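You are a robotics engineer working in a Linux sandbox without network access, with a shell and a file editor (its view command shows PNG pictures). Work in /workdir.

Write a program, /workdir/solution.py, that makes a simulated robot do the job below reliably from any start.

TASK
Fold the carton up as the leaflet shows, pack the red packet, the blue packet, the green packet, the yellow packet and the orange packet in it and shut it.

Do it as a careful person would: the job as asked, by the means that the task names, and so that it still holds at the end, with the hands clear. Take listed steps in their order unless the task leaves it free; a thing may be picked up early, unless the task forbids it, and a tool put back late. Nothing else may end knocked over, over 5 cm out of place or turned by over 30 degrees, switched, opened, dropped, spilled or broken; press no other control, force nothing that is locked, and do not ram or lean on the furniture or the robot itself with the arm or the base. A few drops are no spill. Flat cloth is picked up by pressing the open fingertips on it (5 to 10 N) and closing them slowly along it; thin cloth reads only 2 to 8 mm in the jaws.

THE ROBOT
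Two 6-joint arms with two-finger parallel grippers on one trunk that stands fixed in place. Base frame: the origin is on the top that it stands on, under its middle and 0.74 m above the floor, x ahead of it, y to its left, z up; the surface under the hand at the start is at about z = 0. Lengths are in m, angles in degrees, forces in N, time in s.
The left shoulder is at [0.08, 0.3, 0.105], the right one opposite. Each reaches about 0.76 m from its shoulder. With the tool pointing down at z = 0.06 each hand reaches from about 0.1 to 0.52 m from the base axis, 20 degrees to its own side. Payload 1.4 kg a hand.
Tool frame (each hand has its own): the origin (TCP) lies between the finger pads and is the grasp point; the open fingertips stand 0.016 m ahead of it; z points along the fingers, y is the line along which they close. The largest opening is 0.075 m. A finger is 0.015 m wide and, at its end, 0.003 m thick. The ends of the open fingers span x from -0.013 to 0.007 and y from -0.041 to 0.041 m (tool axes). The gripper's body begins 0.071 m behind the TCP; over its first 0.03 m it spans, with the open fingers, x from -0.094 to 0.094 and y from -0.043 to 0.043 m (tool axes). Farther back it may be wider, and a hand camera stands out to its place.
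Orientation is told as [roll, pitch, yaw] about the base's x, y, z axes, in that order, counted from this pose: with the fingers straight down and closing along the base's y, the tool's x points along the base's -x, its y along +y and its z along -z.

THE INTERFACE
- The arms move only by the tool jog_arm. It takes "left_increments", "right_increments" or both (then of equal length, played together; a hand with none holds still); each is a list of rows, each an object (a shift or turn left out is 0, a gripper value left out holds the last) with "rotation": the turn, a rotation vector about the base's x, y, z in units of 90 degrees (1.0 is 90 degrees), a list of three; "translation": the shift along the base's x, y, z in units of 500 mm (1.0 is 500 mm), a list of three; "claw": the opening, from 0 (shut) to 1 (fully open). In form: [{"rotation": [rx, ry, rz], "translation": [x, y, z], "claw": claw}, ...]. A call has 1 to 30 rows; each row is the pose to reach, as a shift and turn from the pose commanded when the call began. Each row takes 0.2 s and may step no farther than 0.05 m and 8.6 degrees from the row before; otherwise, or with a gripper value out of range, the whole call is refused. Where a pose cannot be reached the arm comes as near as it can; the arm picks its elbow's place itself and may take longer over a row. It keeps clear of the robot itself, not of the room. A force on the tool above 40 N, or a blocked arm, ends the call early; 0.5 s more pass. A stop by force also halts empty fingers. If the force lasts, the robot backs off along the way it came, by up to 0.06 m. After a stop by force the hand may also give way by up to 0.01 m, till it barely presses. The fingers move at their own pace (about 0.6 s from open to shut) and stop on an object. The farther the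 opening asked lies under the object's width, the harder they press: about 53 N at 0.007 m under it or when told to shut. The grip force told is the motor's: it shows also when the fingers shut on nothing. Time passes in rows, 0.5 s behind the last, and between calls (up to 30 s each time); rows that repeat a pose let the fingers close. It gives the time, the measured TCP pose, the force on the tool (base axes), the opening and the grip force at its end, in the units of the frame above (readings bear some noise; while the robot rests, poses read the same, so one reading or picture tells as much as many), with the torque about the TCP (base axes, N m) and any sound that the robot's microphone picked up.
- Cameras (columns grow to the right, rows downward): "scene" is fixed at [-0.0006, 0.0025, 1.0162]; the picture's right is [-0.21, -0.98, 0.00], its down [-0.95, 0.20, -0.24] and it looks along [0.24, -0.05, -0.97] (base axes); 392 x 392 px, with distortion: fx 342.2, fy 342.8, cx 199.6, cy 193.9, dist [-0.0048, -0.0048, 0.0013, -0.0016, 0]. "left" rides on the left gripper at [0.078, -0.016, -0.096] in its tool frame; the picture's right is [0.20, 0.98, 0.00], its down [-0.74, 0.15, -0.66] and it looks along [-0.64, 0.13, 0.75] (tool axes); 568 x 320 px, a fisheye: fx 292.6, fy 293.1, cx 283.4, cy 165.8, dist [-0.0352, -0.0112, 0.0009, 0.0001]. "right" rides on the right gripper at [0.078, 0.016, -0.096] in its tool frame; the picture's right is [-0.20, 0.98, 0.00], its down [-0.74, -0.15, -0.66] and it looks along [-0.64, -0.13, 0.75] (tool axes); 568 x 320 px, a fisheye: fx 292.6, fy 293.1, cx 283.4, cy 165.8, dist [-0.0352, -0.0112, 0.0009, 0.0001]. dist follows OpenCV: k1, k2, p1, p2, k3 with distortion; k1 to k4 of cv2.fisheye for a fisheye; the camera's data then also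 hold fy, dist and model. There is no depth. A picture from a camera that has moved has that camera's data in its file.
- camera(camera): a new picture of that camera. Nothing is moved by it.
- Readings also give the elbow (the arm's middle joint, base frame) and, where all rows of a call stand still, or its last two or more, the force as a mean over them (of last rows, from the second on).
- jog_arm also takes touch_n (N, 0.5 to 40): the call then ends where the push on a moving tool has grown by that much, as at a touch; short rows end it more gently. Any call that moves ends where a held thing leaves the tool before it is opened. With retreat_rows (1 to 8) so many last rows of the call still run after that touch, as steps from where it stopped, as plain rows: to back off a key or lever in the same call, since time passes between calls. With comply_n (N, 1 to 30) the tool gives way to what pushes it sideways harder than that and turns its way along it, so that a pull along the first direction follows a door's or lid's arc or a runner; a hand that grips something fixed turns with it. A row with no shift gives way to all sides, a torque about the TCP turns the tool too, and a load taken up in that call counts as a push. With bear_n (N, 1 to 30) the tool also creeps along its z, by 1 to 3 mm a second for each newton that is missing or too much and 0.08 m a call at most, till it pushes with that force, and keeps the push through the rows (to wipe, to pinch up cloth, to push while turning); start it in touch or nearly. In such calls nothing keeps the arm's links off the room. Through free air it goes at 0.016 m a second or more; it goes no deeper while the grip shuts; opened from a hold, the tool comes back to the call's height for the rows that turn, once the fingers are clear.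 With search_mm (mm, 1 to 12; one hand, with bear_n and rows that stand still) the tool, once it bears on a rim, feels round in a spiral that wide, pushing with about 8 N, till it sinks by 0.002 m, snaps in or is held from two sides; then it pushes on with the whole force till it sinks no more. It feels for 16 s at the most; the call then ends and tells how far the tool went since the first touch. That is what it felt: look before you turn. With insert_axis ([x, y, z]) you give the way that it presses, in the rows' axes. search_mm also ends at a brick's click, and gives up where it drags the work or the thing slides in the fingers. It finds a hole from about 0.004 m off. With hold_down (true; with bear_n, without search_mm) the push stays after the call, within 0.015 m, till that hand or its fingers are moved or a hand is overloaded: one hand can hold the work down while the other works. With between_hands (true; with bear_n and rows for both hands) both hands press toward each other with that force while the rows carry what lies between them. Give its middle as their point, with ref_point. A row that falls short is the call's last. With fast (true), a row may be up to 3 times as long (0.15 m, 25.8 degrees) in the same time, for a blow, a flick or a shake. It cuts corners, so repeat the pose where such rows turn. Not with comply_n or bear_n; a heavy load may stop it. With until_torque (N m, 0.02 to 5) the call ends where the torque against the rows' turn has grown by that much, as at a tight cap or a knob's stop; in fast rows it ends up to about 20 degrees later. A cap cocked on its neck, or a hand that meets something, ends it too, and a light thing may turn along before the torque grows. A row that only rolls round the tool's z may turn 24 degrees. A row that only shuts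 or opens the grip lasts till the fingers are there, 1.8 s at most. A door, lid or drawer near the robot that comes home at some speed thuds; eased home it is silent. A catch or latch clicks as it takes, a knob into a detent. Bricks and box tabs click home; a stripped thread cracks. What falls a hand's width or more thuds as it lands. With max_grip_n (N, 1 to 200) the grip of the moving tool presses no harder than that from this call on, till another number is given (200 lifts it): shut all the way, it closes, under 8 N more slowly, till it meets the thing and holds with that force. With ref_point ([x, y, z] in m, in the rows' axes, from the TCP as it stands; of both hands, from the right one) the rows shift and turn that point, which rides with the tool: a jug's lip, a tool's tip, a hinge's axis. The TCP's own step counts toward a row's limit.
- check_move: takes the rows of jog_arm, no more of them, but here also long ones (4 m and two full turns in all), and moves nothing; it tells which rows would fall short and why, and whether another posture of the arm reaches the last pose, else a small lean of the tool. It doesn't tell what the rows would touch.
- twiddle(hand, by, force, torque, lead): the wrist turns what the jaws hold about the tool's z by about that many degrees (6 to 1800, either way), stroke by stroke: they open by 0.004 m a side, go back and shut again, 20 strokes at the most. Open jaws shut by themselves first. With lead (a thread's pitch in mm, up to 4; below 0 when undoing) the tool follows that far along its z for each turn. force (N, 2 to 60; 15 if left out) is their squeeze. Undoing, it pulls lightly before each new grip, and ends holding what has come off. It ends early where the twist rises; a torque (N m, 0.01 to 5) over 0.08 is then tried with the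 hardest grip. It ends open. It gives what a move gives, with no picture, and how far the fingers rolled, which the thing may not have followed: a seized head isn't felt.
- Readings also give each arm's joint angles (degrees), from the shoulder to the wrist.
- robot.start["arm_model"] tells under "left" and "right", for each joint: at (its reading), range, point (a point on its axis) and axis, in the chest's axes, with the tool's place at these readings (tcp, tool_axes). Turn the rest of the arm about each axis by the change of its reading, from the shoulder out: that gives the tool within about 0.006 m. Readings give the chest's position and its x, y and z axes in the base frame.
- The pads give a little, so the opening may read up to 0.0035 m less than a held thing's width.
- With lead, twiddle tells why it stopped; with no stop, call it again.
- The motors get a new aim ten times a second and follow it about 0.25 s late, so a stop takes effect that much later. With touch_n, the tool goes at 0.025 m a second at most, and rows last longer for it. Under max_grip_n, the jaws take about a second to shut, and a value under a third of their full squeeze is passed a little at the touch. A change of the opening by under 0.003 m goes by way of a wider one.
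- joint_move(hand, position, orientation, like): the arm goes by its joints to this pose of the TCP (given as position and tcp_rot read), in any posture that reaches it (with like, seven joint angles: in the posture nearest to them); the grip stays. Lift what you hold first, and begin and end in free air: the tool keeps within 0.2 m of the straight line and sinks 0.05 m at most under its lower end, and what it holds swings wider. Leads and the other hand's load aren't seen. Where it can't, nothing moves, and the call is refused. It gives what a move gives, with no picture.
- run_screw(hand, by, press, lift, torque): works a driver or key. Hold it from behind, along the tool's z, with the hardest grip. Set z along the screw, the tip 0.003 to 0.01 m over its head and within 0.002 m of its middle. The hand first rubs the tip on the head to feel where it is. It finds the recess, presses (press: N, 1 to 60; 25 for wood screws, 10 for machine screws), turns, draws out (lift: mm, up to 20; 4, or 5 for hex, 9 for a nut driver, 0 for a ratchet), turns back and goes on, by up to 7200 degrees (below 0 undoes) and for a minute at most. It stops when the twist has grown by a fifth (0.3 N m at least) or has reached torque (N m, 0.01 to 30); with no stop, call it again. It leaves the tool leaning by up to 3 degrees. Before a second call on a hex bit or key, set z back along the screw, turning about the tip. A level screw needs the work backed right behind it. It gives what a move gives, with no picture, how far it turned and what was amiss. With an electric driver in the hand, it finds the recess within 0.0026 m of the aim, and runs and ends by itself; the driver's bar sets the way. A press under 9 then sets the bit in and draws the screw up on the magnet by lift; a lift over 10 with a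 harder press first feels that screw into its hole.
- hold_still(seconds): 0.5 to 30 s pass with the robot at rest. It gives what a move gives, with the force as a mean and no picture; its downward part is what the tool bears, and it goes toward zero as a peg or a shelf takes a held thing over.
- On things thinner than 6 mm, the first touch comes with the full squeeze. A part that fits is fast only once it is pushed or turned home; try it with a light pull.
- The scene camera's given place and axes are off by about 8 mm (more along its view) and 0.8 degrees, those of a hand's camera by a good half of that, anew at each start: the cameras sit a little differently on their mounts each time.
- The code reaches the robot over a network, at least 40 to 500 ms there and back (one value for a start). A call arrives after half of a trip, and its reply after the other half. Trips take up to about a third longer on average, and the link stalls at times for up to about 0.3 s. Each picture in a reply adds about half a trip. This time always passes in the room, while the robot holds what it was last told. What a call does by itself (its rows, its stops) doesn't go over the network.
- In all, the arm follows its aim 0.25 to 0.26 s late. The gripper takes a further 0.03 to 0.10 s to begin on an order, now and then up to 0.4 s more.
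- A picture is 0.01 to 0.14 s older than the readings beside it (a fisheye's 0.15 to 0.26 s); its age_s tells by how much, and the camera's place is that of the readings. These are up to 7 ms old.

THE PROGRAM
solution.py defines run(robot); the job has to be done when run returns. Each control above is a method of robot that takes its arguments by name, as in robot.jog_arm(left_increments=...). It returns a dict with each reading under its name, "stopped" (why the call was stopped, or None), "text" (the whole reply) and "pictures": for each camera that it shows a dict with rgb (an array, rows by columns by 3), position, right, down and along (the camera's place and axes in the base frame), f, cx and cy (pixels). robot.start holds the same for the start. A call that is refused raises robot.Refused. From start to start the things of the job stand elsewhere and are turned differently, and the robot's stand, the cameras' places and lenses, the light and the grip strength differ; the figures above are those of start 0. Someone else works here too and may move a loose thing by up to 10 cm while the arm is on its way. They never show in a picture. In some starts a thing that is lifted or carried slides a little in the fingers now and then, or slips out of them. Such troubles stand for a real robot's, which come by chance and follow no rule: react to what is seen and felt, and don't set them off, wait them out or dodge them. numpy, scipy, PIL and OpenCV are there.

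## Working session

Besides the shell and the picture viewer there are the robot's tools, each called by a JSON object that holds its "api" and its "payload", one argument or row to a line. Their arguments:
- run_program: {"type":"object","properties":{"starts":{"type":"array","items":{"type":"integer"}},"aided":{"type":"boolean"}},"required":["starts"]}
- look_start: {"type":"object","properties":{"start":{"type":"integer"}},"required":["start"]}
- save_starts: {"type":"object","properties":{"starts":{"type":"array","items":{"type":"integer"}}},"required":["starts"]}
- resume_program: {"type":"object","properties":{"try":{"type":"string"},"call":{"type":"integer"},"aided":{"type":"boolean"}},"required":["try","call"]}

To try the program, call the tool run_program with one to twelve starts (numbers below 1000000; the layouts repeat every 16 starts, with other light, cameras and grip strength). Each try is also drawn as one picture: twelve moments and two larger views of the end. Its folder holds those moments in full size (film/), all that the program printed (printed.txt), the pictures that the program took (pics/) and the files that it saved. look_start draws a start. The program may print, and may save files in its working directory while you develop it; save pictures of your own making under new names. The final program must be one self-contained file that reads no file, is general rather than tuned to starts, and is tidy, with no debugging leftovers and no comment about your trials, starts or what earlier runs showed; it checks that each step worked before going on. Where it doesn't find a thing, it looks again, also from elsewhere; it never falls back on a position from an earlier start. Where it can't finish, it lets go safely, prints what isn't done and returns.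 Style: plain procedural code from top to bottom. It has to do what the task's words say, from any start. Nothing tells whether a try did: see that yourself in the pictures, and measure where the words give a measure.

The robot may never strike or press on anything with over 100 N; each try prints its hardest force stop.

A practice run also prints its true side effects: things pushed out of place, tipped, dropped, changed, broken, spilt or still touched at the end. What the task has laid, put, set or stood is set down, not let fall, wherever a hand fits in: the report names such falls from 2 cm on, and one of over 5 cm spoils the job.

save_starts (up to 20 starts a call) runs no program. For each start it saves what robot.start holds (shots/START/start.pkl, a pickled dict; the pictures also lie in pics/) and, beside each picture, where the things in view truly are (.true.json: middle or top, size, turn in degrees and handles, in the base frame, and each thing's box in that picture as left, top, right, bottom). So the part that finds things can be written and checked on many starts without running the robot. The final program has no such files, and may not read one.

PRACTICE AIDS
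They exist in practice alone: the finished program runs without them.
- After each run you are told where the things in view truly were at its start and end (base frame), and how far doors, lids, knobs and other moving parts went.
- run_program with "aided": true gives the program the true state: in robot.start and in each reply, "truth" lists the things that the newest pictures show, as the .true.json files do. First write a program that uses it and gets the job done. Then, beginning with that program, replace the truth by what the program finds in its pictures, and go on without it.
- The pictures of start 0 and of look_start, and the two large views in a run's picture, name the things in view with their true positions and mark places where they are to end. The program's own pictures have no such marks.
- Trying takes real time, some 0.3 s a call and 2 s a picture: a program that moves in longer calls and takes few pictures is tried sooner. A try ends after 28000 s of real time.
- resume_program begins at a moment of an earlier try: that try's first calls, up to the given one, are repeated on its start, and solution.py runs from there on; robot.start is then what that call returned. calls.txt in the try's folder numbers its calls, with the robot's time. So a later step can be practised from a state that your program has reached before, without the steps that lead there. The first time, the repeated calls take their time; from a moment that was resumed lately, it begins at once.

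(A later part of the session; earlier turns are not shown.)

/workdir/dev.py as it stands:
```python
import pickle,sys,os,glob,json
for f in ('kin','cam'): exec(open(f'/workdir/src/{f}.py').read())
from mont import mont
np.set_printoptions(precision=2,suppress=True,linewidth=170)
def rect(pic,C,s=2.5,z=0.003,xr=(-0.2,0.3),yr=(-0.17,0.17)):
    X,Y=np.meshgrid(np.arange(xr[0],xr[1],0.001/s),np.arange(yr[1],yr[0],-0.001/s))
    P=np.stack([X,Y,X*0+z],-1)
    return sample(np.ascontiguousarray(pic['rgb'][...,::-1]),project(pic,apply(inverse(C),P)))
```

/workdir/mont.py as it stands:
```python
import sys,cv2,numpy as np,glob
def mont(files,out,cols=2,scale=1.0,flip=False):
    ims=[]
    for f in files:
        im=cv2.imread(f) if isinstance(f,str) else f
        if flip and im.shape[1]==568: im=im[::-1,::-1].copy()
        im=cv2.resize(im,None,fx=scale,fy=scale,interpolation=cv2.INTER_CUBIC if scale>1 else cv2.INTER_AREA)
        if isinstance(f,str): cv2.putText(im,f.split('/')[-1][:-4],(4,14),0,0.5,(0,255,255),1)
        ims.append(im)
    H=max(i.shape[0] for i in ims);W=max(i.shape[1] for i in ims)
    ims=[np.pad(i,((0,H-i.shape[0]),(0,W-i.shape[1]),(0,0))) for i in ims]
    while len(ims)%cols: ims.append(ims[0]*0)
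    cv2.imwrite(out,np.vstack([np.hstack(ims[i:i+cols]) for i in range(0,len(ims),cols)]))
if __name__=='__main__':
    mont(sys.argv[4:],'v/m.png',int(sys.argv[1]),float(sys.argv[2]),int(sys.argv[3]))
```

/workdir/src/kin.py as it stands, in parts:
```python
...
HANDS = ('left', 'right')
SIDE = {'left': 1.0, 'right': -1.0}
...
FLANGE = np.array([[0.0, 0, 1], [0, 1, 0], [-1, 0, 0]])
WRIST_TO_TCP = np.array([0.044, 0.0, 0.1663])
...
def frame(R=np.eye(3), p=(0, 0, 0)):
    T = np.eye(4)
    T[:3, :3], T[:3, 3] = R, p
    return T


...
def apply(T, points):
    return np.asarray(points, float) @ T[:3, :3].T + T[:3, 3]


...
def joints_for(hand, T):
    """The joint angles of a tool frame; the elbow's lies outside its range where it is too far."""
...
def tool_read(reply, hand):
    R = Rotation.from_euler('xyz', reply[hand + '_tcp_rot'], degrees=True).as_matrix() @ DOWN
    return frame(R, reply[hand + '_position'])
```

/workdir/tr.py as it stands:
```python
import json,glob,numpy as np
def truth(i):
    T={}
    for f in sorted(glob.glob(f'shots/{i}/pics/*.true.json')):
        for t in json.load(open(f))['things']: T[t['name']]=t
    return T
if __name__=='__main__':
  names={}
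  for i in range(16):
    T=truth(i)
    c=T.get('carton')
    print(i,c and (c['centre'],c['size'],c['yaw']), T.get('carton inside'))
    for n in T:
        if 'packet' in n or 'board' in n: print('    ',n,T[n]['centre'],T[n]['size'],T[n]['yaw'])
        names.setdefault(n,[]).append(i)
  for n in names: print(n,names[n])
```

{"api": "run_program", "payload": {
  "starts": [0,1],
  "aided": true
}}

```text
start 0: the program ran to its end; ended at 128 s after 386 calls; force stops 0; side effects: none; picture: runs/020_start0/film.png
truly, at the start (base frame, m): carton middle [0.17, -0.045, 0.002], turned -119.0 degrees; red packet middle [0.272, 0.208, 0.019], turned 167.0 degrees; carton inside top [0.172, -0.046, 0.003], turned -119.0 degrees; blue packet middle [0.343, 0.248, 0.018], turned 167.0 degrees; green packet middle [0.297, 0.315, 0.019], turned 167.0 degrees; yellow packet middle [0.265, -0.42, 0.018], turned 93.0 degrees; orange packet middle [0.343, -0.375, 0.018], turned 93.0 degrees; left order board middle [0.314, 0.255, 0.005], turned 77.0 degrees; carton lid flap middle [0.391, -0.169, 0.002], turned to 0.0 degrees (shut 90.0, open 0.0); right order board middle [0.304, -0.398, 0.005], turned 3.0 degrees; carton right lid wing middle [0.271, -0.226, 0.002], turned to 0.0 degrees (shut 90.0, open 0.0); carton lid middle [0.322, -0.13, 0.002], turned to -0.0 degrees (shut 90.0, open 0.0); carton right back ear middle [0.19, -0.192, 0.002], turned to 0.0 degrees (shut 90.0, open 0.0); carton back wall middle [0.248, -0.089, 0.002], turned to -0.0 degrees (shut 90.0, open 0.0); carton left lid wing middle [0.377, -0.036, 0.002], turned to 0.0 degrees (shut 90.0, open 0.0); orange t-shirt middle [0.411, 0.579, 0.035], its own corners (two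 of the hem, then the upper outer ends) [[0.383, 0.545, 0.006], [0.394, 0.603, 0.005], [0.379, 0.665, 0.005], [0.448, 0.531, 0.005]], the middle of its top edge [0.427, 0.635, 0.026], 20% lying open
truly, at the end (base frame, m): carton middle [0.17, -0.045, 0.002], turned -119.0 degrees; red packet middle [0.272, 0.208, 0.019], turned 167.0 degrees; carton inside top [0.172, -0.046, 0.003], turned -119.0 degrees; blue packet middle [0.343, 0.248, 0.018], turned 167.0 degrees; green packet middle [0.297, 0.315, 0.019], turned 167.0 degrees; yellow packet middle [0.265, -0.42, 0.018], turned 93.0 degrees; orange packet middle [0.343, -0.375, 0.018], turned 93.0 degrees; left order board middle [0.314, 0.255, 0.005], turned 77.0 degrees; carton lid flap middle [0.391, -0.169, 0.002], turned to 0.0 degrees (shut 90.0, open 0.0); right order board middle [0.304, -0.398, 0.005], turned 3.0 degrees; carton right lid wing middle [0.271, -0.226, 0.002], turned to 0.0 degrees (shut 90.0, open 0.0); carton lid middle [0.322, -0.13, 0.002], turned to -0.0 degrees (shut 90.0, open 0.0); carton right back ear middle [0.19, -0.192, 0.002], turned to 0.0 degrees (shut 90.0, open 0.0); carton back wall middle [0.248, -0.089, 0.002], turned to -0.0 degrees (shut 90.0, open 0.0); carton left lid wing middle [0.377, -0.036, 0.002], turned to 0.0 degrees (shut 90.0, open 0.0); orange t-shirt middle [0.411, 0.579, 0.035], its own corners (two of the hem, then the upper outer ends) [[0.383, 0.545, 0.006], [0.394, 0.603, 0.005], [0.379, 0.665, 0.005], [0.448, 0.531, 0.005]], the middle of its top edge [0.427, 0.635, 0.026], 20% lying open
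truly, parts that move: carton lid flap turns from 90 (shut) to 0 (open) degrees: 0 at the start, 0 to 0 on the way, 0 at the end; carton right lid wing turns from 90 (shut) to 0 (open) degrees: 0 at the start, 0 to 0 on the way, 0 at the end; carton lid turns from 90 (shut) to 0 (open) degrees: -0 at the start, -0 to -0 on the way, -0 at the end; carton right back ear turns from 90 (shut) to 0 (open) degrees: 0 at the start, 0 to 0 on the way, 0 at the end; carton back wall turns from 90 (shut) to 0 (open) degrees: -0 at the start, -0 to -0 on the way, -0 at the end; carton left lid wing turns from 90 (shut) to 0 (open) degrees: 0 at the start, 0 to 0 on the way, 0 at the end

start 1: the program ran to its end; ended at 69 s after 520 calls; force stops 0; side effects: none; picture: runs/020_start1/film.png
truly, at the start (base frame, m): carton middle [0.185, -0.067, 0.002], turned -95.0 degrees; red packet middle [0.277, 0.331, 0.019], turned 22.0 degrees; carton inside top [0.187, -0.067, 0.003], turned -95.0 degrees; blue packet middle [0.242, 0.258, 0.018], turned 22.0 degrees; green packet middle [0.318, 0.229, 0.019], turned 22.0 degrees; yellow packet middle [0.325, -0.398, 0.018], turned 168.0 degrees; orange packet middle [0.302, -0.312, 0.018], turned 168.0 degrees; right order board middle [0.314, -0.355, 0.005], turned 78.0 degrees; carton right lid wing middle [0.351, -0.19, 0.002], turned to 0.0 degrees (shut 90.0, open 0.0); left order board middle [0.27, 0.269, 0.005], turned -68.0 degrees; carton right back ear middle [0.263, -0.193, 0.002], turned to 0.0 degrees (shut 90.0, open 0.0); carton lid flap middle [0.437, -0.089, 0.002], turned to 0.0 degrees (shut 90.0, open 0.0); carton lid middle [0.358, -0.082, 0.002], turned to -0.0 degrees (shut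 90.0, open 0.0); carton right side middle [0.175, -0.185, 0.002], turned to 0.0 degrees (shut 90.0, open 0.0); carton leaflet middle [0.573, 0.071, 0.133], turned -97.0 degrees; carton back wall middle [0.274, -0.074, 0.002], turned to -0.0 degrees (shut 90.0, open 0.0)
truly, at the end (base frame, m): carton middle [0.185, -0.067, 0.002], turned -95.0 degrees; red packet middle [0.277, 0.331, 0.019], turned 22.0 degrees; carton inside top [0.187, -0.067, 0.003], turned -95.0 degrees; blue packet middle [0.242, 0.258, 0.018], turned 22.0 degrees; green packet middle [0.318, 0.229, 0.019], turned 22.0 degrees; yellow packet middle [0.325, -0.398, 0.018], turned 168.0 degrees; orange packet middle [0.302, -0.312, 0.018], turned 168.0 degrees; right order board middle [0.314, -0.355, 0.005], turned 78.0 degrees; carton right lid wing middle [0.351, -0.19, 0.002], turned to 0.0 degrees (shut 90.0, open 0.0); left order board middle [0.27, 0.269, 0.005], turned -68.0 degrees; carton right back ear middle [0.263, -0.193, 0.002], turned to 0.0 degrees (shut 90.0, open 0.0); carton lid flap middle [0.437, -0.089, 0.002], turned to 0.0 degrees (shut 90.0, open 0.0); carton lid middle [0.358, -0.082, 0.002], turned to -0.0 degrees (shut 90.0, open 0.0); carton right side middle [0.175, -0.185, 0.002], turned to 0.0 degrees (shut 90.0, open 0.0); carton leaflet middle [0.573, 0.071, 0.133], turned -97.0 degrees; carton back wall middle [0.274, -0.074, 0.002], turned to -0.0 degrees (shut 90.0, open 0.0)
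truly, parts that move: carton right lid wing turns from 90 (shut) to 0 (open) degrees: 0 at the start, 0 to 0 on the way, 0 at the end; carton right back ear turns from 90 (shut) to 0 (open) degrees: 0 at the start, 0 to 0 on the way, 0 at the end; carton lid flap turns from 90 (shut) to 0 (open) degrees: 0 at the start, 0 to 0 on the way, 0 at the end; carton lid turns from 90 (shut) to 0 (open) degrees: -0 at the start, -0 to -0 on the way, -0 at the end; carton right side turns from 90 (shut) to 0 (open) degrees: 0 at the start, 0 to 0 on the way, 0 at the end; carton back wall turns from 90 (shut) to 0 (open) degrees: -0 at the start, -0 to -0 on the way, -0 at the end
```

```bash
cd /workdir && tail -n 2 runs/020*/notes.txt; python3 -c "
import pickle
L=pickle.load(open('runs/020_start0/log.pkl','rb'))
for k,W,t in L[:6]: print(k,t[:500],'...',t[-200:],'\n')
"; python3 mont.py 4 1 0 runs/004_start7/pics/00[2468]_scene.png runs/004_start7/pics/01[028]_scene.png runs/004_start7/pics/02[0]_scene.png
```

```text
==> runs/020_start0/notes.txt <==
386

==> runs/020_start1/notes.txt <==
520
2 every row is in reach ... every row is in reach 

2 every row is in reach ... every row is in reach 

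0 right hand would fall short: row 27, 28, 29, 30 (row 27: the arm would meet the robot's body; short by 0.01 m and 0.0 degrees; no clear posture reaches the last pose from here; it does with the tool turned by [-29.0, 7.0, 3.0] degrees about the base axes) ... : the arm would meet the robot's body; short by 0.01 m and 0.0 degrees; no clear posture reaches the last pose from here; it does with the tool turned by [-29.0, 7.0, 3.0] degrees about the base axes) 

2 left hand would fall short: row 30 (row 30: the arm would meet the other arm; short by 0.004 m and 0.0 degrees; another posture of the arm reaches the last pose) ... left hand would fall short: row 30 (row 30: the arm would meet the other arm; short by 0.004 m and 0.0 degrees; another posture of the arm reaches the last pose) 

0 every row is in reach ... every row is in reach 

2 every row is in reach ... every row is in reach 
```

View /workdir/v/m.png

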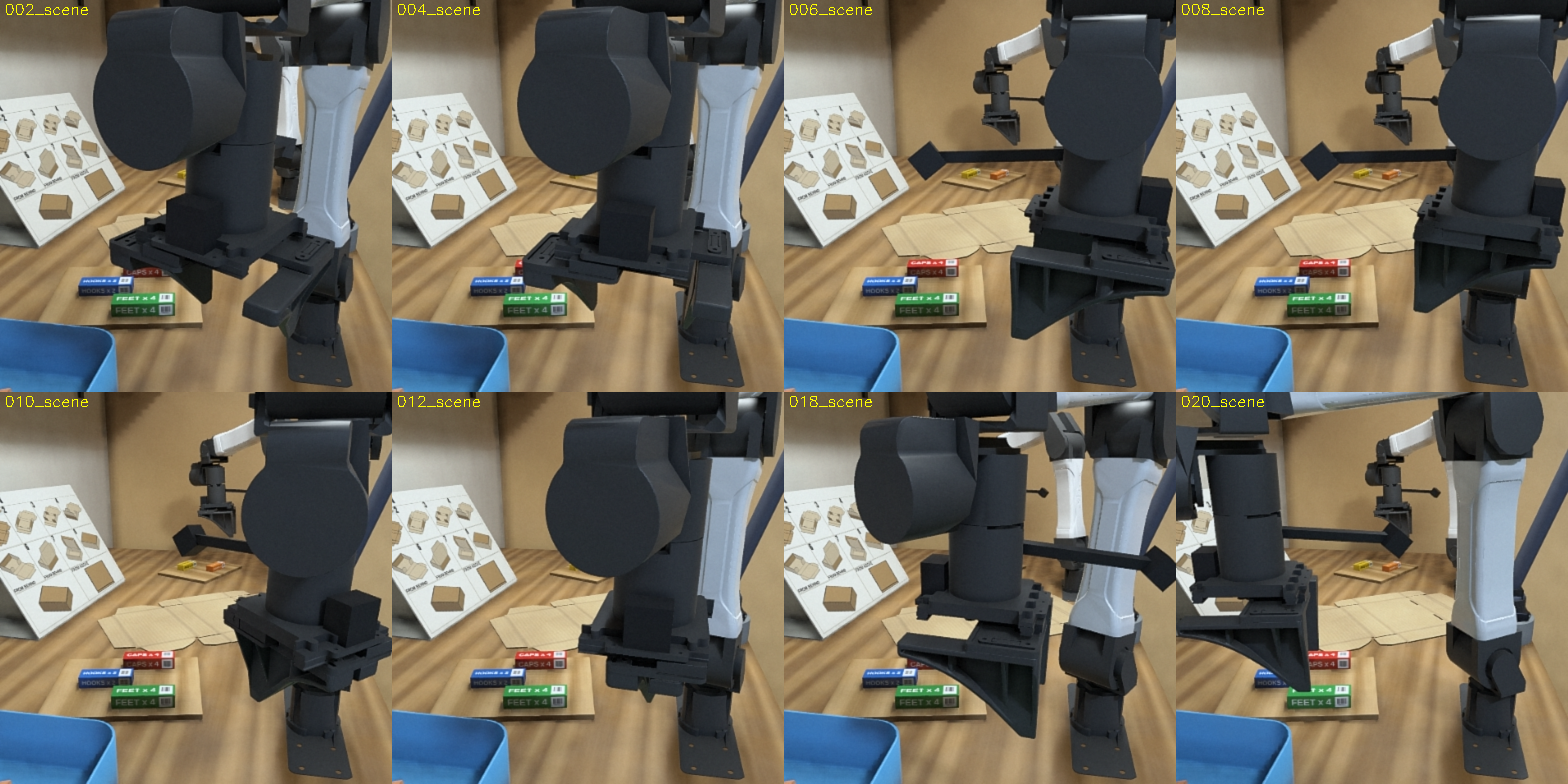

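```bash
cd /workdir && cat > t13.py <<'EOF'
from dev import *
import re
from collections import Counter
L=pickle.load(open('runs/020_start0/log.pkl','rb'))+pickle.load(open('runs/020_start1/log.pkl','rb'))
C=Counter()
for k,W,t in L:
    m=re.findall(r'(\w+) hand would fall short: [^(]*\(row (\d+): ([^;]*);',t)
    C[k,tuple(sorted(x[2] for x in m))]+=1
    if k==1 and m and 'body' in m[0][2] and C[k,tuple(sorted(x[2] for x in m))]<12: 
        T=W[m[0][0]][int(m[0][1])-1][0];print(m[0][:2],T[:3,3],apply(T,(.09,0,-.11)))
for k in sorted(C): print(k,C[k])
EOF
python3 t13.py
```

```text
('left', '26') [0.06 0.02 0.11] [0.06 0.11 0.22]
('left', '26') [ 0.06 -0.01  0.06] [-0.02 -0.04  0.17]
('left', '22') [ 0.09 -0.04  0.03] [0.17 0.02 0.14]
('left', '13') [0.16 0.08 0.06] [0.15 0.11 0.2 ]
('right', '20') [0.11 0.01 0.07] [ 0.18 -0.04  0.18]
('left', '12') [0.17 0.   0.06] [0.03 0.03 0.09]
('left', '14') [0.16 0.04 0.03] [0.11 0.12 0.14]
('left', '22') [0.09 0.04 0.14] [0.1  0.12 0.25]
('left', '20') [ 0.11 -0.    0.03] [0.01 0.08 0.09]
('right', '25') [0.07 0.02 0.06] [0.04 0.01 0.2 ]
('left', '25') [ 0.07 -0.04  0.03] [-0.01 -0.02  0.16]
(0, ()) 105
(0, ('joint 2 at its end (1 is at the shoulder)',)) 1
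(0, ('joint 4 at its end (1 is at the shoulder)',)) 1
(0, ('joint 6 at its end (1 is at the shoulder)',)) 4
(0, ("the arm would meet the robot's body",)) 86
(1, ()) 24
(1, ('joint 4 at its end (1 is at the shoulder)',)) 1
(1, ('joint 6 at its end (1 is at the shoulder)',)) 10
(1, ("the arm would meet the robot's body",)) 115
(2, ()) 328
(2, ('joint 4 at its end (1 is at the shoulder)',)) 34
(2, ('joint 4 at its end (1 is at the shoulder)', 'the arm would meet the other arm')) 3
(2, ('the arm would meet the other arm',)) 141
(2, ('the arm would meet the other arm', 'the arm would meet the other arm')) 2
(2, ('the arm would meet the other arm', "the arm would meet the robot's body")) 11
(2, ("the arm would meet the robot's body",)) 36
(2, ("the arm would meet the robot's body", "the arm would meet the robot's body")) 4
```

```bash
cd /workdir && cat >> t13.py <<'EOF'
n=0
for k,W,t in L:
    if k==2 and n<24:
        n+=1;m=re.findall(r'(\w+) hand would fall short: [^(]*\(row (\d+): ([^;]*);',t)
        i=int(m[0][1])-1 if m else 29
        print(W['left'][i][0][:3,3],W['right'][i][0][:3,3],m)
EOF
python3 t13.py | tail -24
```

```text
[ 0.41 -0.03  0.05] [ 0.4  -0.03  0.02] []
[ 0.21 -0.02  0.02] [ 0.24 -0.02  0.08] []
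[0.26 0.03 0.06] [0.27 0.03 0.06] [('left', '30', 'the arm would meet the other arm')]
[ 0.32 -0.06  0.03] [ 0.38 -0.06  0.05] []
[0.25 0.01 0.03] [0.27 0.01 0.03] []
[ 0.17 -0.01  0.03] [ 0.25 -0.01  0.1 ] []
[ 0.15 -0.02  0.06] [ 0.2  -0.02  0.09] []
[0.22 0.06 0.06] [0.28 0.06 0.06] []
[0.33 0.05 0.03] [0.41 0.05 0.08] []
[0.23 0.02 0.07] [0.27 0.02 0.07] []
[0.25 0.08 0.14] [0.36 0.08 0.08] []
[0.3  0.06 0.04] [0.34 0.06 0.02] []
[ 0.22 -0.01  0.07] [ 0.33 -0.01  0.05] []
[0.38 0.01 0.03] [0.34 0.01 0.06] []
[0.15 0.01 0.05] [0.19 0.01 0.03] []
[ 0.26 -0.03  0.09] [ 0.28 -0.03  0.02] []
[0.2  0.01 0.02] [ 0.18 -0.12  0.05] [('left', '19', 'the arm would meet the other arm')]
[0.35 0.05 0.07] [0.35 0.05 0.03] []
[0.3  0.04 0.02] [0.27 0.04 0.09] []
[0.14 0.23 0.08] [ 0.2  -0.09  0.07] [('left', '1', "the arm would meet the robot's body")]
[ 0.14 -0.04  0.08] [ 0.15 -0.04  0.04] []
[0.31 0.16 0.03] [ 0.34 -0.04  0.07] [('left', '12', 'the arm would meet the other arm')]
[ 0.39 -0.01  0.07] [ 0.37 -0.01  0.16] []
[0.22 0.03 0.05] [0.17 0.03 0.04] []
```

```bash
cd /workdir && cat > sim.py <<'EOF'
"""Local stand-in for the robot (development only)."""
import mujoco, numpy as np, cv2, pickle, copy
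exec(open('/workdir/src/kin.py').read())
from tr import truth as layout
S=lambda *v:' '.join('%.6g'%x for x in np.ravel(v))
def quat(R): return S(Rotation.from_matrix(R).as_quat()[[3,0,1,2]])
HINGES=['LS','RS','LF','RF','LB','RB','F','T','I','B','L','P','LW','RW']
LONG=dict(zip(HINGES,['left side','right side','left front ear','right front ear','left back ear','right back ear','front wall','wall top','inner wall','back wall','lid','lid flap','left lid wing','right lid wing']))
LEN=dict(LS=126,RS=126,LF=41,RF=41,LB=41,RB=41,F=193,T=190,I=186,B=193,L=184,P=175,LW=112,RW=112)
def panels():
    P={'base':(None,(0,0),None,[(-66.5,-96.5),(66.5,-96.5),(66.5,96.5),(-66.5,96.5)])}
    R=lambda a,b,w,v=None:[(a,-w),(a,w),(b,v or w),(b,-(v or w))]
    for n,s in (('L',1),('R',-1)):
        m=lambda pts:[(x,s*y) for x,y in pts]
        P[n+'S']=('base',(0,s*96.5),(s,0,0),m([(-63.2,96.5),(63.2,96.5),(63.2,141.6),(-63.2,141.6)]))
        P[n+'F']=(n+'S',(-63.2,s*120),(0,1,0),m([(-63.2,99.9),(-121.7,99.9),(-121.7,129.6),(-101.3,139.7),(-63.2,139.7)]))
        P[n+'B']=(n+'S',(63.2,s*120),(0,-1,0),m([(63.2,99.9),(116.3,99.9),(116.3,129.6),(96.7,139.7),(63.2,139.7)]))
    P['F']=('base',(-66.5,0),(0,1,0),R(-66.5,-111.5,96.5));P['T']=('F',(-111.5,0),(0,1,0),R(-111.5,-118.3,93.1));P['I']=('T',(-118.3,0),(0,1,0),R(-118.3,-161.4,93.1,90.5))
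    P['B']=('base',(66.6,0),(0,-1,0),R(66.6,111.6,96.5));P['L']=('B',(111.6,0),(0,-1,0),R(111.6,234.6,91.9));P['P']=('L',(234.6,0),(0,-1,0),R(234.6,272.6,87.8,75.4))
    for n,s in (('L',1),('R',-1)): P[n+'W']=('L',(173,s*91.9),(s,0,0),[(x,s*y) for x,y in [(117,91.9),(120.4,101),(131.1,113),(146.9,123),(159.6,129.1),(214.7,129.1),(228.9,91.9)]])
    return P
PAN=panels()
def build(lay,box=None,mu=1.0,mut=.5,dt=.002):
    A=[]
    def mesh(pts):
        A.append('<mesh name="m%d" vertex="%s"/>'%(len(A),S(np.array(pts)/1000)));return 'type="mesh" mesh="m%d"'%(len(A)-1)
    def arm(h):
        s=SIDE[h];ct='contype="%d" conaffinity="%d"'%((2,13) if s>0 else (4,11));n=h[0]
        cnt=[0]
        def g(name,t,c='.25 .25 .28 1',e=''):
            cnt[0]+=1;return '<geom name="%s_%s%d" %s %s rgba="%s" %s/>'%(n,name,cnt[0],t,ct,c,e)
        cyl=lambda name,a,b,r,t='cylinder',c='.25 .25 .28 1':g(name,'type="%s" fromto="%s" size="%g"'%(t,S(np.r_[a,b]/1000),r/1000),c)
        bx=lambda name,a,b,c='.25 .25 .28 1',e='':g(name,'type="box" pos="%s" size="%s"'%(S((np.array(a)+b)/2000),S(abs(np.array(b)-a)/2000)),c,e)
        fl=[.63,1.9,1.5,.195,.175,.15]
        J=lambda i,ax:'<joint name="%s%d" axis="%s" frictionloss="%g" armature="%g" solreffriction=".004 1" solimpfriction=".995 .999 .001"/>'%(n,i,ax,fl[i],.032 if i<3 else .004)
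        I=lambda m,p:'<inertial pos="%s" mass="%g" diaginertia="%s"/>'%(S(p),m,S([m*.001]*3))
        fing=''
        for k in (1,-1):
            sec=[(16,-4,2.7,2.7),(-10,-24.6,7.4,4),(-33,-50,17,8),(-45,-72,22,18)]
            ring=lambda z,x,t,u:[(8,0,z),(8,k*t,z),(x,0,z),(x,k*u,z)]
            fing+='<body name="%sf%d" gravcomp="1">%s<joint name="%sg%d" type="slide" axis="0 %d 0" range="-.002 .0375" armature="2" damping="100"/>'%(n,k,I(.07,(-.02,k*.01,-.04)),n,k,k)
            for i in range(3): fing+=g('tip' if i==0 else 'fin',mesh(ring(*sec[i])+ring(*sec[i+1])),'.3 .35 .5 1' if s>0 else '.3 .5 .35 1','friction="%g" priority="1"'%mu)
            fing+=bx('root',(-94,0,-56),(8,k*22,-45))+bx('root',(-45,0,-72),(8,k*22,-56))+'</body>'
        return f'''<body pos=".06 {s*.3} 0">{bx('base',(-36,-100,0),(36,100,12))}{cyl('base',(0,0,0),(0,0,68),37)}</body>
        <body pos=".06 {s*.3} .105" gravcomp="1">{J(0,'0 0 1')}{I(.3,(0,0,0))}{cyl('sh',(20,-42,0),(20,42,0),33)}
        <body pos=".02 0 0" gravcomp="1">{J(1,'0 1 0')}{I(1.3,(0,0,.13))}{cyl('up',(0,0,20),(0,0,250),29,'capsule','.8 .8 .85 1')}{cyl('elb',(0,-42,264),(0,42,264),33)}
        <body pos="0 0 .264" gravcomp="1">{J(2,'0 1 0')}{I(.9,(.12,0,.055))}{cyl('fore',(40,0,60),(230,0,60),28,'capsule','.8 .8 .85 1')}{cyl('j4',(245,-35,60),(245,35,60),30)}
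        <body pos=".245 0 .06" gravcomp="1">{J(3,'0 1 0')}{I(.46,(.06,0,.05))}{cyl('j5',(74,0,36),(74,0,93),29)}{bx('brk',(20,-20,20),(55,20,90))}
        <body pos=".074 0 0" gravcomp="1">{J(4,'0 0 1')}{I(.35,(0,0,0))}{cyl('j6',(-29,0,0),(40,0,0),29)}
        <body gravcomp="1">{J(5,'1 0 0')}{I(.4,(.06,0,0))}<body name="{h}" pos="{S(FLANGE@WRIST_TO_TCP)}" quat="{quat(FLANGE)}">
        {cyl('mot',(-44,0,-126),(-44,0,-85),29)}{bx('plate',(-94,-43,-85),(8,43,-71))}{bx('cube',(-94,-10,-107),(-73,10,-85))}
        {cyl('stalk',(-20,-s*4,-108),(80,-s*17,-106),4)}{g('cam','type="sphere" size=".013" pos=".087 %g -.107"'%(-s*.018))}{fing}</body></body></body></body></body></body></body>'''
    def panel(name,o):
        par,piv,ax,pts=PAN[name];p=np.r_[piv,1.5]
        x='<joint name="%s" axis="%s" armature="2e-5" damping=".002" range="-100 180"/>'%(name,S(ax)) if par else '<freejoint name="box"/>'
        col={'S':'.85 .65 .35 1','F':'.9 .75 .4 1','B':'.8 .55 .3 1','W':'.9 .6 .45 1','I':'.75 .7 .35 1','P':'.9 .6 .45 1'}.get(name[-1],'.8 .62 .4 1')
        x+='<geom name="%s" %s density="200" contype="8" conaffinity="15" friction="%g" rgba="%s"/>'%(name,mesh([(a-p[0],b-p[1],z) for a,b in pts for z in (-1.5,1.5)]),mut,col)
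        x+=''.join(panel(k,p) for k in PAN if PAN[k][0]==name)
        return '<body name="%s" pos="%s">%s</body>'%(name,S((p-o)/1000),x)
    T=layout(lay);W=''
    for k,t in T.items():
        if 'size' not in t or 'centre' not in t: continue
        a='pos="%s" euler="0 0 %g"'%(S(t['centre'][:2]+[np.mean(t['foot_top_z'])]),t['yaw']);sz='type="box" size="%s"'%S(np.array(t['size'])/2)
        if 'board' in k: W+='<geom name="%s" %s %s rgba=".6 .45 .25 1"/>'%(k,a,sz)
        if 'leaflet' in k: W+='<geom name="leaflet" %s %s rgba="1 1 1 1"/>'%(a,mesh([(x,y,z) for x in (-210,210) for y,z in ((-96,-132),(96,-132),(40,132))]))
        if 'packet' in k: W+='<body name="%s" %s><freejoint/><geom name="%s" %s mass=".03" rgba="%s 1"/></body>'%(k,a,k,sz,dict(r='1 0 0',b='0 0 1',g='0 .7 0',y='1 1 0',o='1 .5 0')[k[0]])
    xml=f'''<mujoco><option timestep="{dt}" integrator="implicitfast" cone="elliptic" impratio="30"/>
    <default><geom solref=".004 1" solimp=".97 .995 .001" friction="{mut}" contype="1" conaffinity="15"/></default>
    <worldbody><geom name="table" type="plane" size="2 2 .1" rgba=".55 .5 .5 1"/><geom name="pole" type="cylinder" fromto="0 0 .02 0 0 1" size=".015" contype="6" conaffinity="0"/>
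    {arm('left')}{arm('right')}{panel('base',np.zeros(3))}{W}</worldbody><asset>{''.join(A)}</asset>
    <equality><joint joint1="lg1" joint2="lg-1" solref=".004 1"/><joint joint1="rg1" joint2="rg-1" solref=".004 1"/></equality>
    <actuator>{''.join(''.join('<position joint="%s%d" kp="%d" kv="%g"/>'%(n,i,80 if i<3 else 10,5 if i<3 else .8) for i in range(6))+'<position joint="%sg1" kp="30000" forcerange="-106 106"/>'%n for n in 'lr')}</actuator></mujoco>'''
    m=mujoco.MjModel.from_xml_string(xml);d=mujoco.MjData(m)
    if box is None: c=T['carton'];box=c['centre'][:2]+[c['yaw']+90]
    a=np.radians(box[2])/2;d.joint('box').qpos=[box[0],box[1],.0015,np.cos(a),0,0,np.sin(a)]
    return m,d
def render(m,d,az=200,el=35,at=(.22,0,.04),dist=.7,fov=35,size=(420,320),C=None,dirs=None):
    W,H=size
    if C is None:
        a,e=np.radians([az,el]);u=np.array([np.cos(a)*np.cos(e),np.sin(a)*np.cos(e),np.sin(e)]);r=np.cross(-u,[0,0,1]);r/=np.linalg.norm(r)
        C=frame(np.array([r,np.cross(-u,r),-u]).T,np.array(at)+u*dist)
    if dirs is None:
        f=H/2/np.tan(np.radians(fov/2));X,Y=np.meshgrid((np.arange(W)-W/2)/f,(np.arange(H)-H/2)/f);dirs=np.stack([X,Y,X*0+1],-1)
    H,W=dirs.shape[:2];D=dirs.reshape(-1,3)@C[:3,:3].T;D/=np.linalg.norm(D,axis=1)[:,None]
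    gid=np.zeros(len(D),np.int32);z=np.zeros(len(D));N=np.zeros(len(D)*3)
    mujoco.mj_multiRay(m,d,C[:3,3].copy(),D.ravel(),None,1,-1,gid,z,N,len(D),10)
    N=N.reshape(-1,3);sh=.45+.35*abs((N*D).sum(1))+.3*np.clip(N@[-.3,.4,.85],0,1)
    im=(m.geom_rgba[gid,:3]*sh[:,None]);im[gid<0]=1;im=im.reshape(H,W,3);G=gid.reshape(H,W)
    im[1:][G[1:]!=G[:-1]]*=.55;im[:,1:][G[:,1:]!=G[:,:-1]]*=.55
    return np.ascontiguousarray((np.clip(im,0,1)*255).astype(np.uint8)[...,::-1])
def set_arm(m,d,h,q,claw):
    for i in range(6): d.joint(h[0]+str(i)).qpos=q[i]
    for k in (1,-1): d.joint('%sg%d'%(h[0],k)).qpos=claw*.0375
def geoms(m,pre): return [i for i in range(m.ngeom) if m.geom(i).name.startswith(pre)]
def gap(m,d,A,B,far=.08):
    A,B=np.array(A),np.array(B);best=(far,'','')
    L=np.linalg.norm(d.geom_xpos[A][:,None]-d.geom_xpos[B],axis=2)-m.geom_rbound[A][:,None]-np.where(m.geom_rbound[B]>0,m.geom_rbound[B],9)
    for k in np.argsort(L,axis=None):
        if L.flat[k]>best[0]: break
        a,b=A[k//len(B)],B[k%len(B)];x=mujoco.mj_geomDistance(m,d,a,b,far,None)
        if x<best[0] and x!=0: best=(x,m.geom(a).name,m.geom(b).name)
    return best
def hand_geoms(m,h): return geoms(m,tuple(h[0]+'_'+k for k in ('j4','j5','brk','j6','mot','plate','cube','stalk','cam','tip','fin','root')))
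def body_geoms(m,h): return geoms(m,('pole',)+tuple(h[0]+'_'+k for k in ('base','sh','up')))
EOF
cat > t13.py <<'EOF'
from dev import *
import re,sim,mujoco
m,d=sim.build(0)
from collections import defaultdict
R=defaultdict(list)
for s in (0,1):
  st=pickle.load(open(f'shots/{s}/start.pkl','rb'))
  for k,W,t in pickle.load(open(f'runs/020_start{s}/log.pkl','rb')):
    M={x[0]:x for x in re.findall(r'(\w+) hand would fall short: [^(]*\(row (\d+): ([^;]*);',t)}
    for h in HANDS:
      o=HANDS[h=='left'];sim.set_arm(m,d,o,joints_for(o,tool_read(st,o)),1)
      hit=h in M and 'meet' in M[h][2];i=int(M[h][1])-1 if h in M else 30
      if i==0: continue
      def G(i):
        sim.set_arm(m,d,h,joints_for(h,W[h][i][0]),1);mujoco.mj_kinematics(m,d)
        return sim.gap(m,d,sim.hand_geoms(m,h),sim.geoms(m,o[0]+'_')+sim.body_geoms(m,h),.15)
      g=G(i) if hit else min(G(j) for j in range(i-1,-1,-3))
      key=(re.sub(r'^[lr]_|\d+$','',g[1]),('own ' if g[1][0]==g[2][0] else '')+re.sub(r'^[lr]_|\d+$','',g[2]),hit)
      if hit or g[0]<.035: R[key].append(round(g[0]*1000))
for k in sorted(R):
  if len(R[k])>1: print(k,len(R[k]),np.percentile(R[k],[0,25,50,75,100]).round())
cv2.imwrite('v/m.png',sim.render(m,d,dist=1.2,size=(700,500)))
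EOF
time python3 t13.py
```

```text
Traceback (most recent call last):
  File "/workdir/t13.py", line 18, in <module>
    key=(re.sub(r'^[lr]_|\d+$','',g[1]),('own ' if g[1][0]==g[2][0] else '')+re.sub(r'^[lr]_|\d+$','',g[2]),hit)
                                                   ~~~~^^^
IndexError: string index out of range

real	0m1.044s
user	0m0.813s
sys	0m0.106s
```

```bash
cd /workdir && sed -i 's/g\[1\]\[0\]==g\[2\]\[0\]/g[1][:1]==g[2][:1]/' t13.py && time python3 t13.py
```

```text
('', 'own ', True) 56 [150. 150. 150. 150. 150.]
('cam', 'own base', True) 8 [ 13.  50.  84. 117. 143.]
('cam', 'own sh', False) 43 [ 0. 18. 26. 30. 35.]
('cam', 'own sh', True) 54 [ -6.   5.  10.  77. 141.]
('cam', 'own up', False) 21 [ 9. 20. 25. 28. 34.]
('cam', 'own up', True) 28 [  0.  14. 106. 134. 146.]
('cam', 'pole', False) 18 [-4.  2. 16. 23. 34.]
('cam', 'pole', True) 45 [-23. -10.  18.  72. 147.]
('fin', 'own base', True) 2 [24. 42. 59. 76. 94.]
('fin', 'own sh', False) 10 [18. 26. 31. 35. 35.]
('fin', 'pole', True) 2 [-26. -11.   4.  18.  33.]
('j', 'cam', True) 2 [143. 144. 145. 146. 147.]
('j', 'own up', True) 7 [108. 133. 143. 145. 148.]
('j', 'pole', False) 10 [-24.  -9.   6.  26.  30.]
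('j', 'pole', True) 43 [-38. -20. -10.  26. 144.]
('j', 'root', True) 8 [ 50. 110. 118. 132. 149.]
('plate', 'own sh', False) 4 [ 4. 10. 16. 23. 29.]
('plate', 'own sh', True) 2 [13. 14. 16. 17. 18.]
('plate', 'pole', True) 5 [-25. -21. -11.  -1.  11.]
('root', 'own base', True) 5 [  0.  17.  26. 131. 134.]
('root', 'own sh', False) 27 [ 1. 16. 21. 28. 35.]
('root', 'own sh', True) 20 [-7.  5. 10. 14. 37.]
('root', 'pole', False) 12 [-18.  -5.   7.  17.  25.]
('root', 'pole', True) 45 [-26.  -9.   4.  24. 148.]
('stalk', 'pole', False) 2 [9. 9. 9. 9. 9.]
('stalk', 'pole', True) 14 [-16.  -7.   4.  15.  26.]
('tip', 'own base', False) 6 [18. 22. 24. 27. 31.]
('tip', 'own base', True) 2 [14. 28. 42. 55. 69.]
('tip', 'own sh', False) 3 [27. 29. 31. 32. 34.]
('tip', 'pole', False) 6 [ 1. 10. 20. 26. 33.]
('tip', 'pole', True) 9 [-1. 20. 29. 33. 90.]
real	0m8.607s
user	0m8.267s
sys	0m0.127s
```

View /workdir/v/m.png

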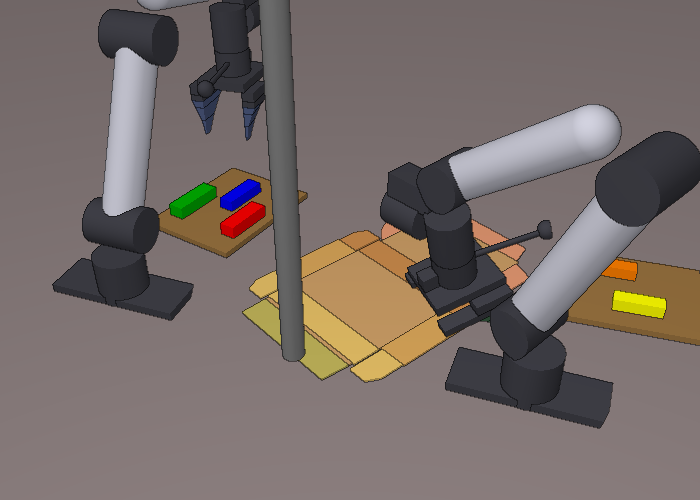

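```bash
cd /workdir && python3 - <<'EOF'
s=open('t13.py').read()
s=s.replace("sim.set_arm(m,d,h,joints_for(h,W[h][i][0]),1);","[sim.set_arm(m,d,u,joints_for(u,W[u][i][0]),1) for u in HANDS];")
s=s.replace("      if i==0: continue","      if i==0 or (o in M and int(M[o][1])-1<i+(not hit)): continue")
s=s.replace("      if hit or g[0]","      if g[2]=='pole': key=(key[0],'pole%d'%s,hit)\n      if hit or g[0]")
s=s.replace("r'^[lr]_|\\d+$'","r'^[lr]_|(?<!j)\\d+$'")
open('t13.py','w').write(s)
EOF
python3 t13.py
```

```text
('brk', 'brk', False) 2 [-44. -44. -44. -44. -44.]
('brk', 'fore', False) 9 [-29. -29. -27. -26. -23.]
('brk', 'j4', False) 8 [-47. -44. -40. -35. -30.]
('brk', 'j5', False) 8 [-49. -45. -36. -34. -33.]
('brk', 'j6', False) 5 [-51. -50. -49. -43. -40.]
('brk', 'root', False) 2 [-33. -27. -22. -16. -10.]
('cam', 'fin', False) 6 [-16. -14.  -8.  14.  34.]
('cam', 'j5', False) 5 [-32. -21.  -5.  13.  17.]
('cam', 'mot', False) 8 [-33. -26. -18. -16.  -7.]
('cam', 'mot', True) 2 [-16. -13. -10.  -8.  -5.]
('cam', 'own base', True) 2 [13. 14. 16. 17. 18.]
('cam', 'own sh', False) 20 [ 0. 14. 22. 28. 33.]
('cam', 'own sh', True) 36 [-6.  2.  7. 10. 42.]
('cam', 'own up', False) 16 [ 9. 18. 24. 28. 33.]
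('cam', 'own up', True) 8 [ 0. 10. 12. 12. 14.]
('cam', 'plate', False) 4 [-17. -16. -14. -12. -10.]
('cam', 'pole0', False) 3 [-4.  6. 15. 24. 33.]
('cam', 'pole0', True) 9 [-17.  10.  12.  21.  30.]
('cam', 'pole1', False) 6 [-1.  2. 11. 20. 23.]
('cam', 'pole1', True) 18 [-23. -17. -10.  -4.  39.]
('cam', 'root', False) 4 [-16. -16. -12.  -4.  10.]
('cam', 'tip', False) 2 [-8. -3.  2.  7. 12.]
('fin', 'cam', False) 5 [-16.  -9.  -8.  21.  34.]
('fin', 'fin', False) 14 [-24. -21. -16. -12.  -8.]
('fin', 'fin', True) 2 [-19. -19. -19. -19. -19.]
('fin', 'mot', False) 3 [-33. -32. -30. -28. -27.]
('fin', 'own sh', False) 10 [18. 26. 31. 35. 35.]
('fin', 'plate', False) 12 [-41. -26. -22. -17.  -4.]
('fin', 'plate', True) 4 [-24. -22. -18. -12. -10.]
('fin', 'pole1', True) 2 [-26. -11.   4.  18.  33.]
('fin', 'root', False) 13 [-22. -20. -17. -13.  32.]
('fin', 'root', True) 3 [-17. -17. -17. -14. -11.]
('fin', 'tip', False) 5 [-13. -10.  -9.  -8.   8.]
('j4', 'brk', False) 11 [-49. -45. -40. -36. -23.]
('j4', 'fore', False) 25 [-56. -53. -49. -44. -22.]
('j4', 'j4', False) 15 [-54. -52. -50. -46. -42.]
('j4', 'j5', False) 19 [-59. -46. -43. -38.  -6.]
('j4', 'j5', True) 6 [ 3.  5.  6.  8. 10.]
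('j4', 'j6', False) 3 [-45. -44. -42. -38. -33.]
('j4', 'mot', False) 3 [-55. -49. -43. -40. -38.]
('j4', 'plate', False) 2 [-41. -40. -40. -40. -39.]
('j4', 'pole0', True) 3 [-26. -24. -23.  -6.  10.]
('j4', 'pole1', True) 2 [-25. -22. -20. -18. -15.]
('j5', 'brk', False) 6 [-49. -36. -35. -33. -33.]
('j5', 'brk', True) 7 [-10.  -8.  -7.  -4.   1.]
('j5', 'cam', False) 4 [-32. -24. -13.  -0.  13.]
('j5', 'cam', True) 2 [-2. -0.  1.  2.  4.]
('j5', 'fore', False) 8 [-55. -46. -40. -32. -21.]
('j5', 'j4', False) 14 [-59. -48. -44. -42. -33.]
('j5', 'j4', True) 2 [7. 8. 8. 8. 9.]
('j5', 'j5', False) 15 [-53. -48. -44. -37. -26.]
('j5', 'j5', True) 13 [-3. -2. -1. -1.  4.]
('j5', 'j6', False) 32 [-58. -47. -44. -35. -22.]
('j5', 'mot', False) 7 [-50. -47. -44. -42. -41.]
('j5', 'plate', False) 6 [-38. -34. -29. -26. -22.]
('j5', 'plate', True) 3 [-9. -6. -3. -1.  1.]
('j5', 'pole0', True) 7 [-27. -17. -10.  -3.   3.]
('j5', 'pole1', False) 3 [-24. -16.  -9.  -4.   2.]
('j5', 'pole1', True) 5 [-38. -30. -16.  -1.  23.]
('j5', 'root', False) 4 [-36. -32. -26. -22. -22.]
('j5', 'root', True) 6 [-3. -3. -2. -0. 21.]
('j5', 'stalk', True) 4 [-5. -2. -0.  0.  1.]
('j6', 'brk', False) 5 [-51. -50. -49. -43. -40.]
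('j6', 'fin', False) 2 [-35. -31. -28. -24. -20.]
('j6', 'j4', False) 4 [-50. -46. -44. -40. -33.]
('j6', 'j5', False) 39 [-58. -45. -42. -35. -20.]
('j6', 'j6', False) 18 [-57. -57. -49. -45. -41.]
('j6', 'mot', False) 6 [-50. -47. -44. -41. -40.]
('j6', 'plate', False) 7 [-52. -43. -37. -35. -32.]
('j6', 'pole0', True) 6 [-26. -22. -14.  -1.   4.]
('j6', 'pole1', True) 10 [-32. -18. -12.  -9.  28.]
('j6', 'root', False) 7 [-38. -31. -27. -21. -12.]
('j6', 'stalk', False) 3 [-32. -30. -28. -22. -16.]
('mot', 'cam', False) 7 [-33. -27. -17. -15.  -7.]
('mot', 'fin', False) 4 [-33. -31. -28. -27. -26.]
('mot', 'j4', False) 2 [-55. -52. -49. -46. -43.]
('mot', 'j5', False) 9 [-50. -46. -44. -41. -38.]
('mot', 'j6', False) 5 [-50. -47. -46. -42. -40.]
('mot', 'mot', False) 3 [-46. -46. -45. -45. -45.]
('mot', 'plate', False) 9 [-42. -37. -36. -25. -19.]
('mot', 'root', False) 15 [-41. -32. -30. -26. -15.]
('mot', 'root', True) 6 [-33. -30. -23. -19.  -2.]
('plate', 'cam', False) 6 [-17. -15. -15. -13. -10.]
('plate', 'fin', False) 15 [-41. -25. -23. -16.  -4.]
('plate', 'fin', True) 7 [-40. -30. -20. -10.  -2.]
('plate', 'j5', False) 7 [-38. -32. -28. -26. -22.]
('plate', 'j5', True) 5 [-10.  -3.  -1.   4.   4.]
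('plate', 'j6', False) 6 [-44. -41. -36. -35. -32.]
('plate', 'mot', False) 8 [-42. -37. -36. -25. -19.]
('plate', 'own sh', False) 3 [ 4.  8. 12. 16. 21.]
('plate', 'own sh', True) 2 [13. 14. 16. 17. 18.]
('plate', 'plate', False) 28 [-56. -42. -38. -33. -27.]
('plate', 'plate', True) 3 [-50. -37. -24. -20. -16.]
('plate', 'pole1', True) 4 [-25. -22. -11.   2.  11.]
('plate', 'root', False) 28 [-49. -33. -26. -20. -13.]
('plate', 'root', True) 7 [-36. -22. -17.  -8.  -2.]
('plate', 'stalk', False) 5 [-32. -31. -29. -29. -22.]
('plate', 'stalk', True) 2 [-30. -29. -28. -26. -25.]
('plate', 'tip', False) 3 [-23. -20. -18.  -7.   4.]
('root', 'brk', False) 2 [-33. -27. -22. -16. -10.]
('root', 'cam', False) 4 [-16. -16. -12.  -4.  10.]
('root', 'fin', False) 13 [-22. -20. -17. -16.  11.]
('root', 'fin', True) 5 [-15. -14. -11. -10.  32.]
('root', 'j5', False) 4 [-36. -32. -26. -22. -22.]
('root', 'j5', True) 3 [-4. -4. -3.  0.  3.]
('root', 'j6', False) 5 [-38. -34. -28. -24. -18.]
('root', 'mot', False) 14 [-41. -33. -30. -26. -15.]
('root', 'mot', True) 2 [-17. -13. -10.  -6.  -2.]
('root', 'own base', True) 3 [ 0.  8. 17. 22. 26.]
('root', 'own sh', False) 24 [ 1. 16. 20. 27. 35.]
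('root', 'own sh', True) 20 [-7.  5. 10. 14. 37.]
('root', 'plate', False) 27 [-49. -32. -25. -19. -13.]
('root', 'plate', True) 8 [-40. -32. -20. -18. -15.]
('root', 'pole0', False) 5 [-7. -6. -1. 10. 17.]
('root', 'pole0', True) 18 [-21.  -9.   0.  17.  40.]
('root', 'pole1', False) 4 [-18.  -8.   2.  11.  18.]
('root', 'pole1', True) 20 [-26. -15.   2.  13.  36.]
('root', 'root', False) 13 [-25. -22.  -8.  -2.   4.]
('root', 'root', True) 13 [-20. -13. -10.  -4.   5.]
('root', 'stalk', False) 3 [-14. -12. -11. -10.  -9.]
('root', 'tip', False) 7 [-18. -15. -10.   8.  22.]
('stalk', 'j6', False) 3 [-32. -30. -28. -22. -16.]
('stalk', 'mot', False) 2 [-29. -26. -24. -21. -18.]
('stalk', 'plate', False) 6 [-32. -30. -29. -24. -16.]
('stalk', 'pole0', True) 7 [-16. -10.  -2.  23.  26.]
('stalk', 'pole1', True) 7 [-16.  -6.  10.  12.  16.]
('stalk', 'root', False) 4 [-14. -12. -12. -10.  -9.]
('tip', 'cam', False) 2 [-8. -3.  2.  7. 12.]
('tip', 'fin', False) 5 [-13. -10.  -9.  -8.   8.]
('tip', 'own base', False) 3 [18. 20. 22. 26. 31.]
('tip', 'own sh', False) 2 [31. 32. 32. 33. 34.]
('tip', 'plate', False) 3 [-23. -20. -18.  -7.   4.]
('tip', 'pole0', False) 2 [ 1.  9. 17. 25. 33.]
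('tip', 'pole0', True) 2 [27. 28. 28. 29. 30.]
('tip', 'pole1', False) 4 [ 7. 14. 20. 24. 26.]
('tip', 'pole1', True) 6 [-1.  5. 24. 32. 33.]
('tip', 'root', False) 5 [-18. -15. -10.   6.  22.]
('tip', 'root', True) 2 [-18. -18. -18. -17. -17.]
('tip', 'tip', False) 7 [-8. -4.  1.  9. 10.]
```

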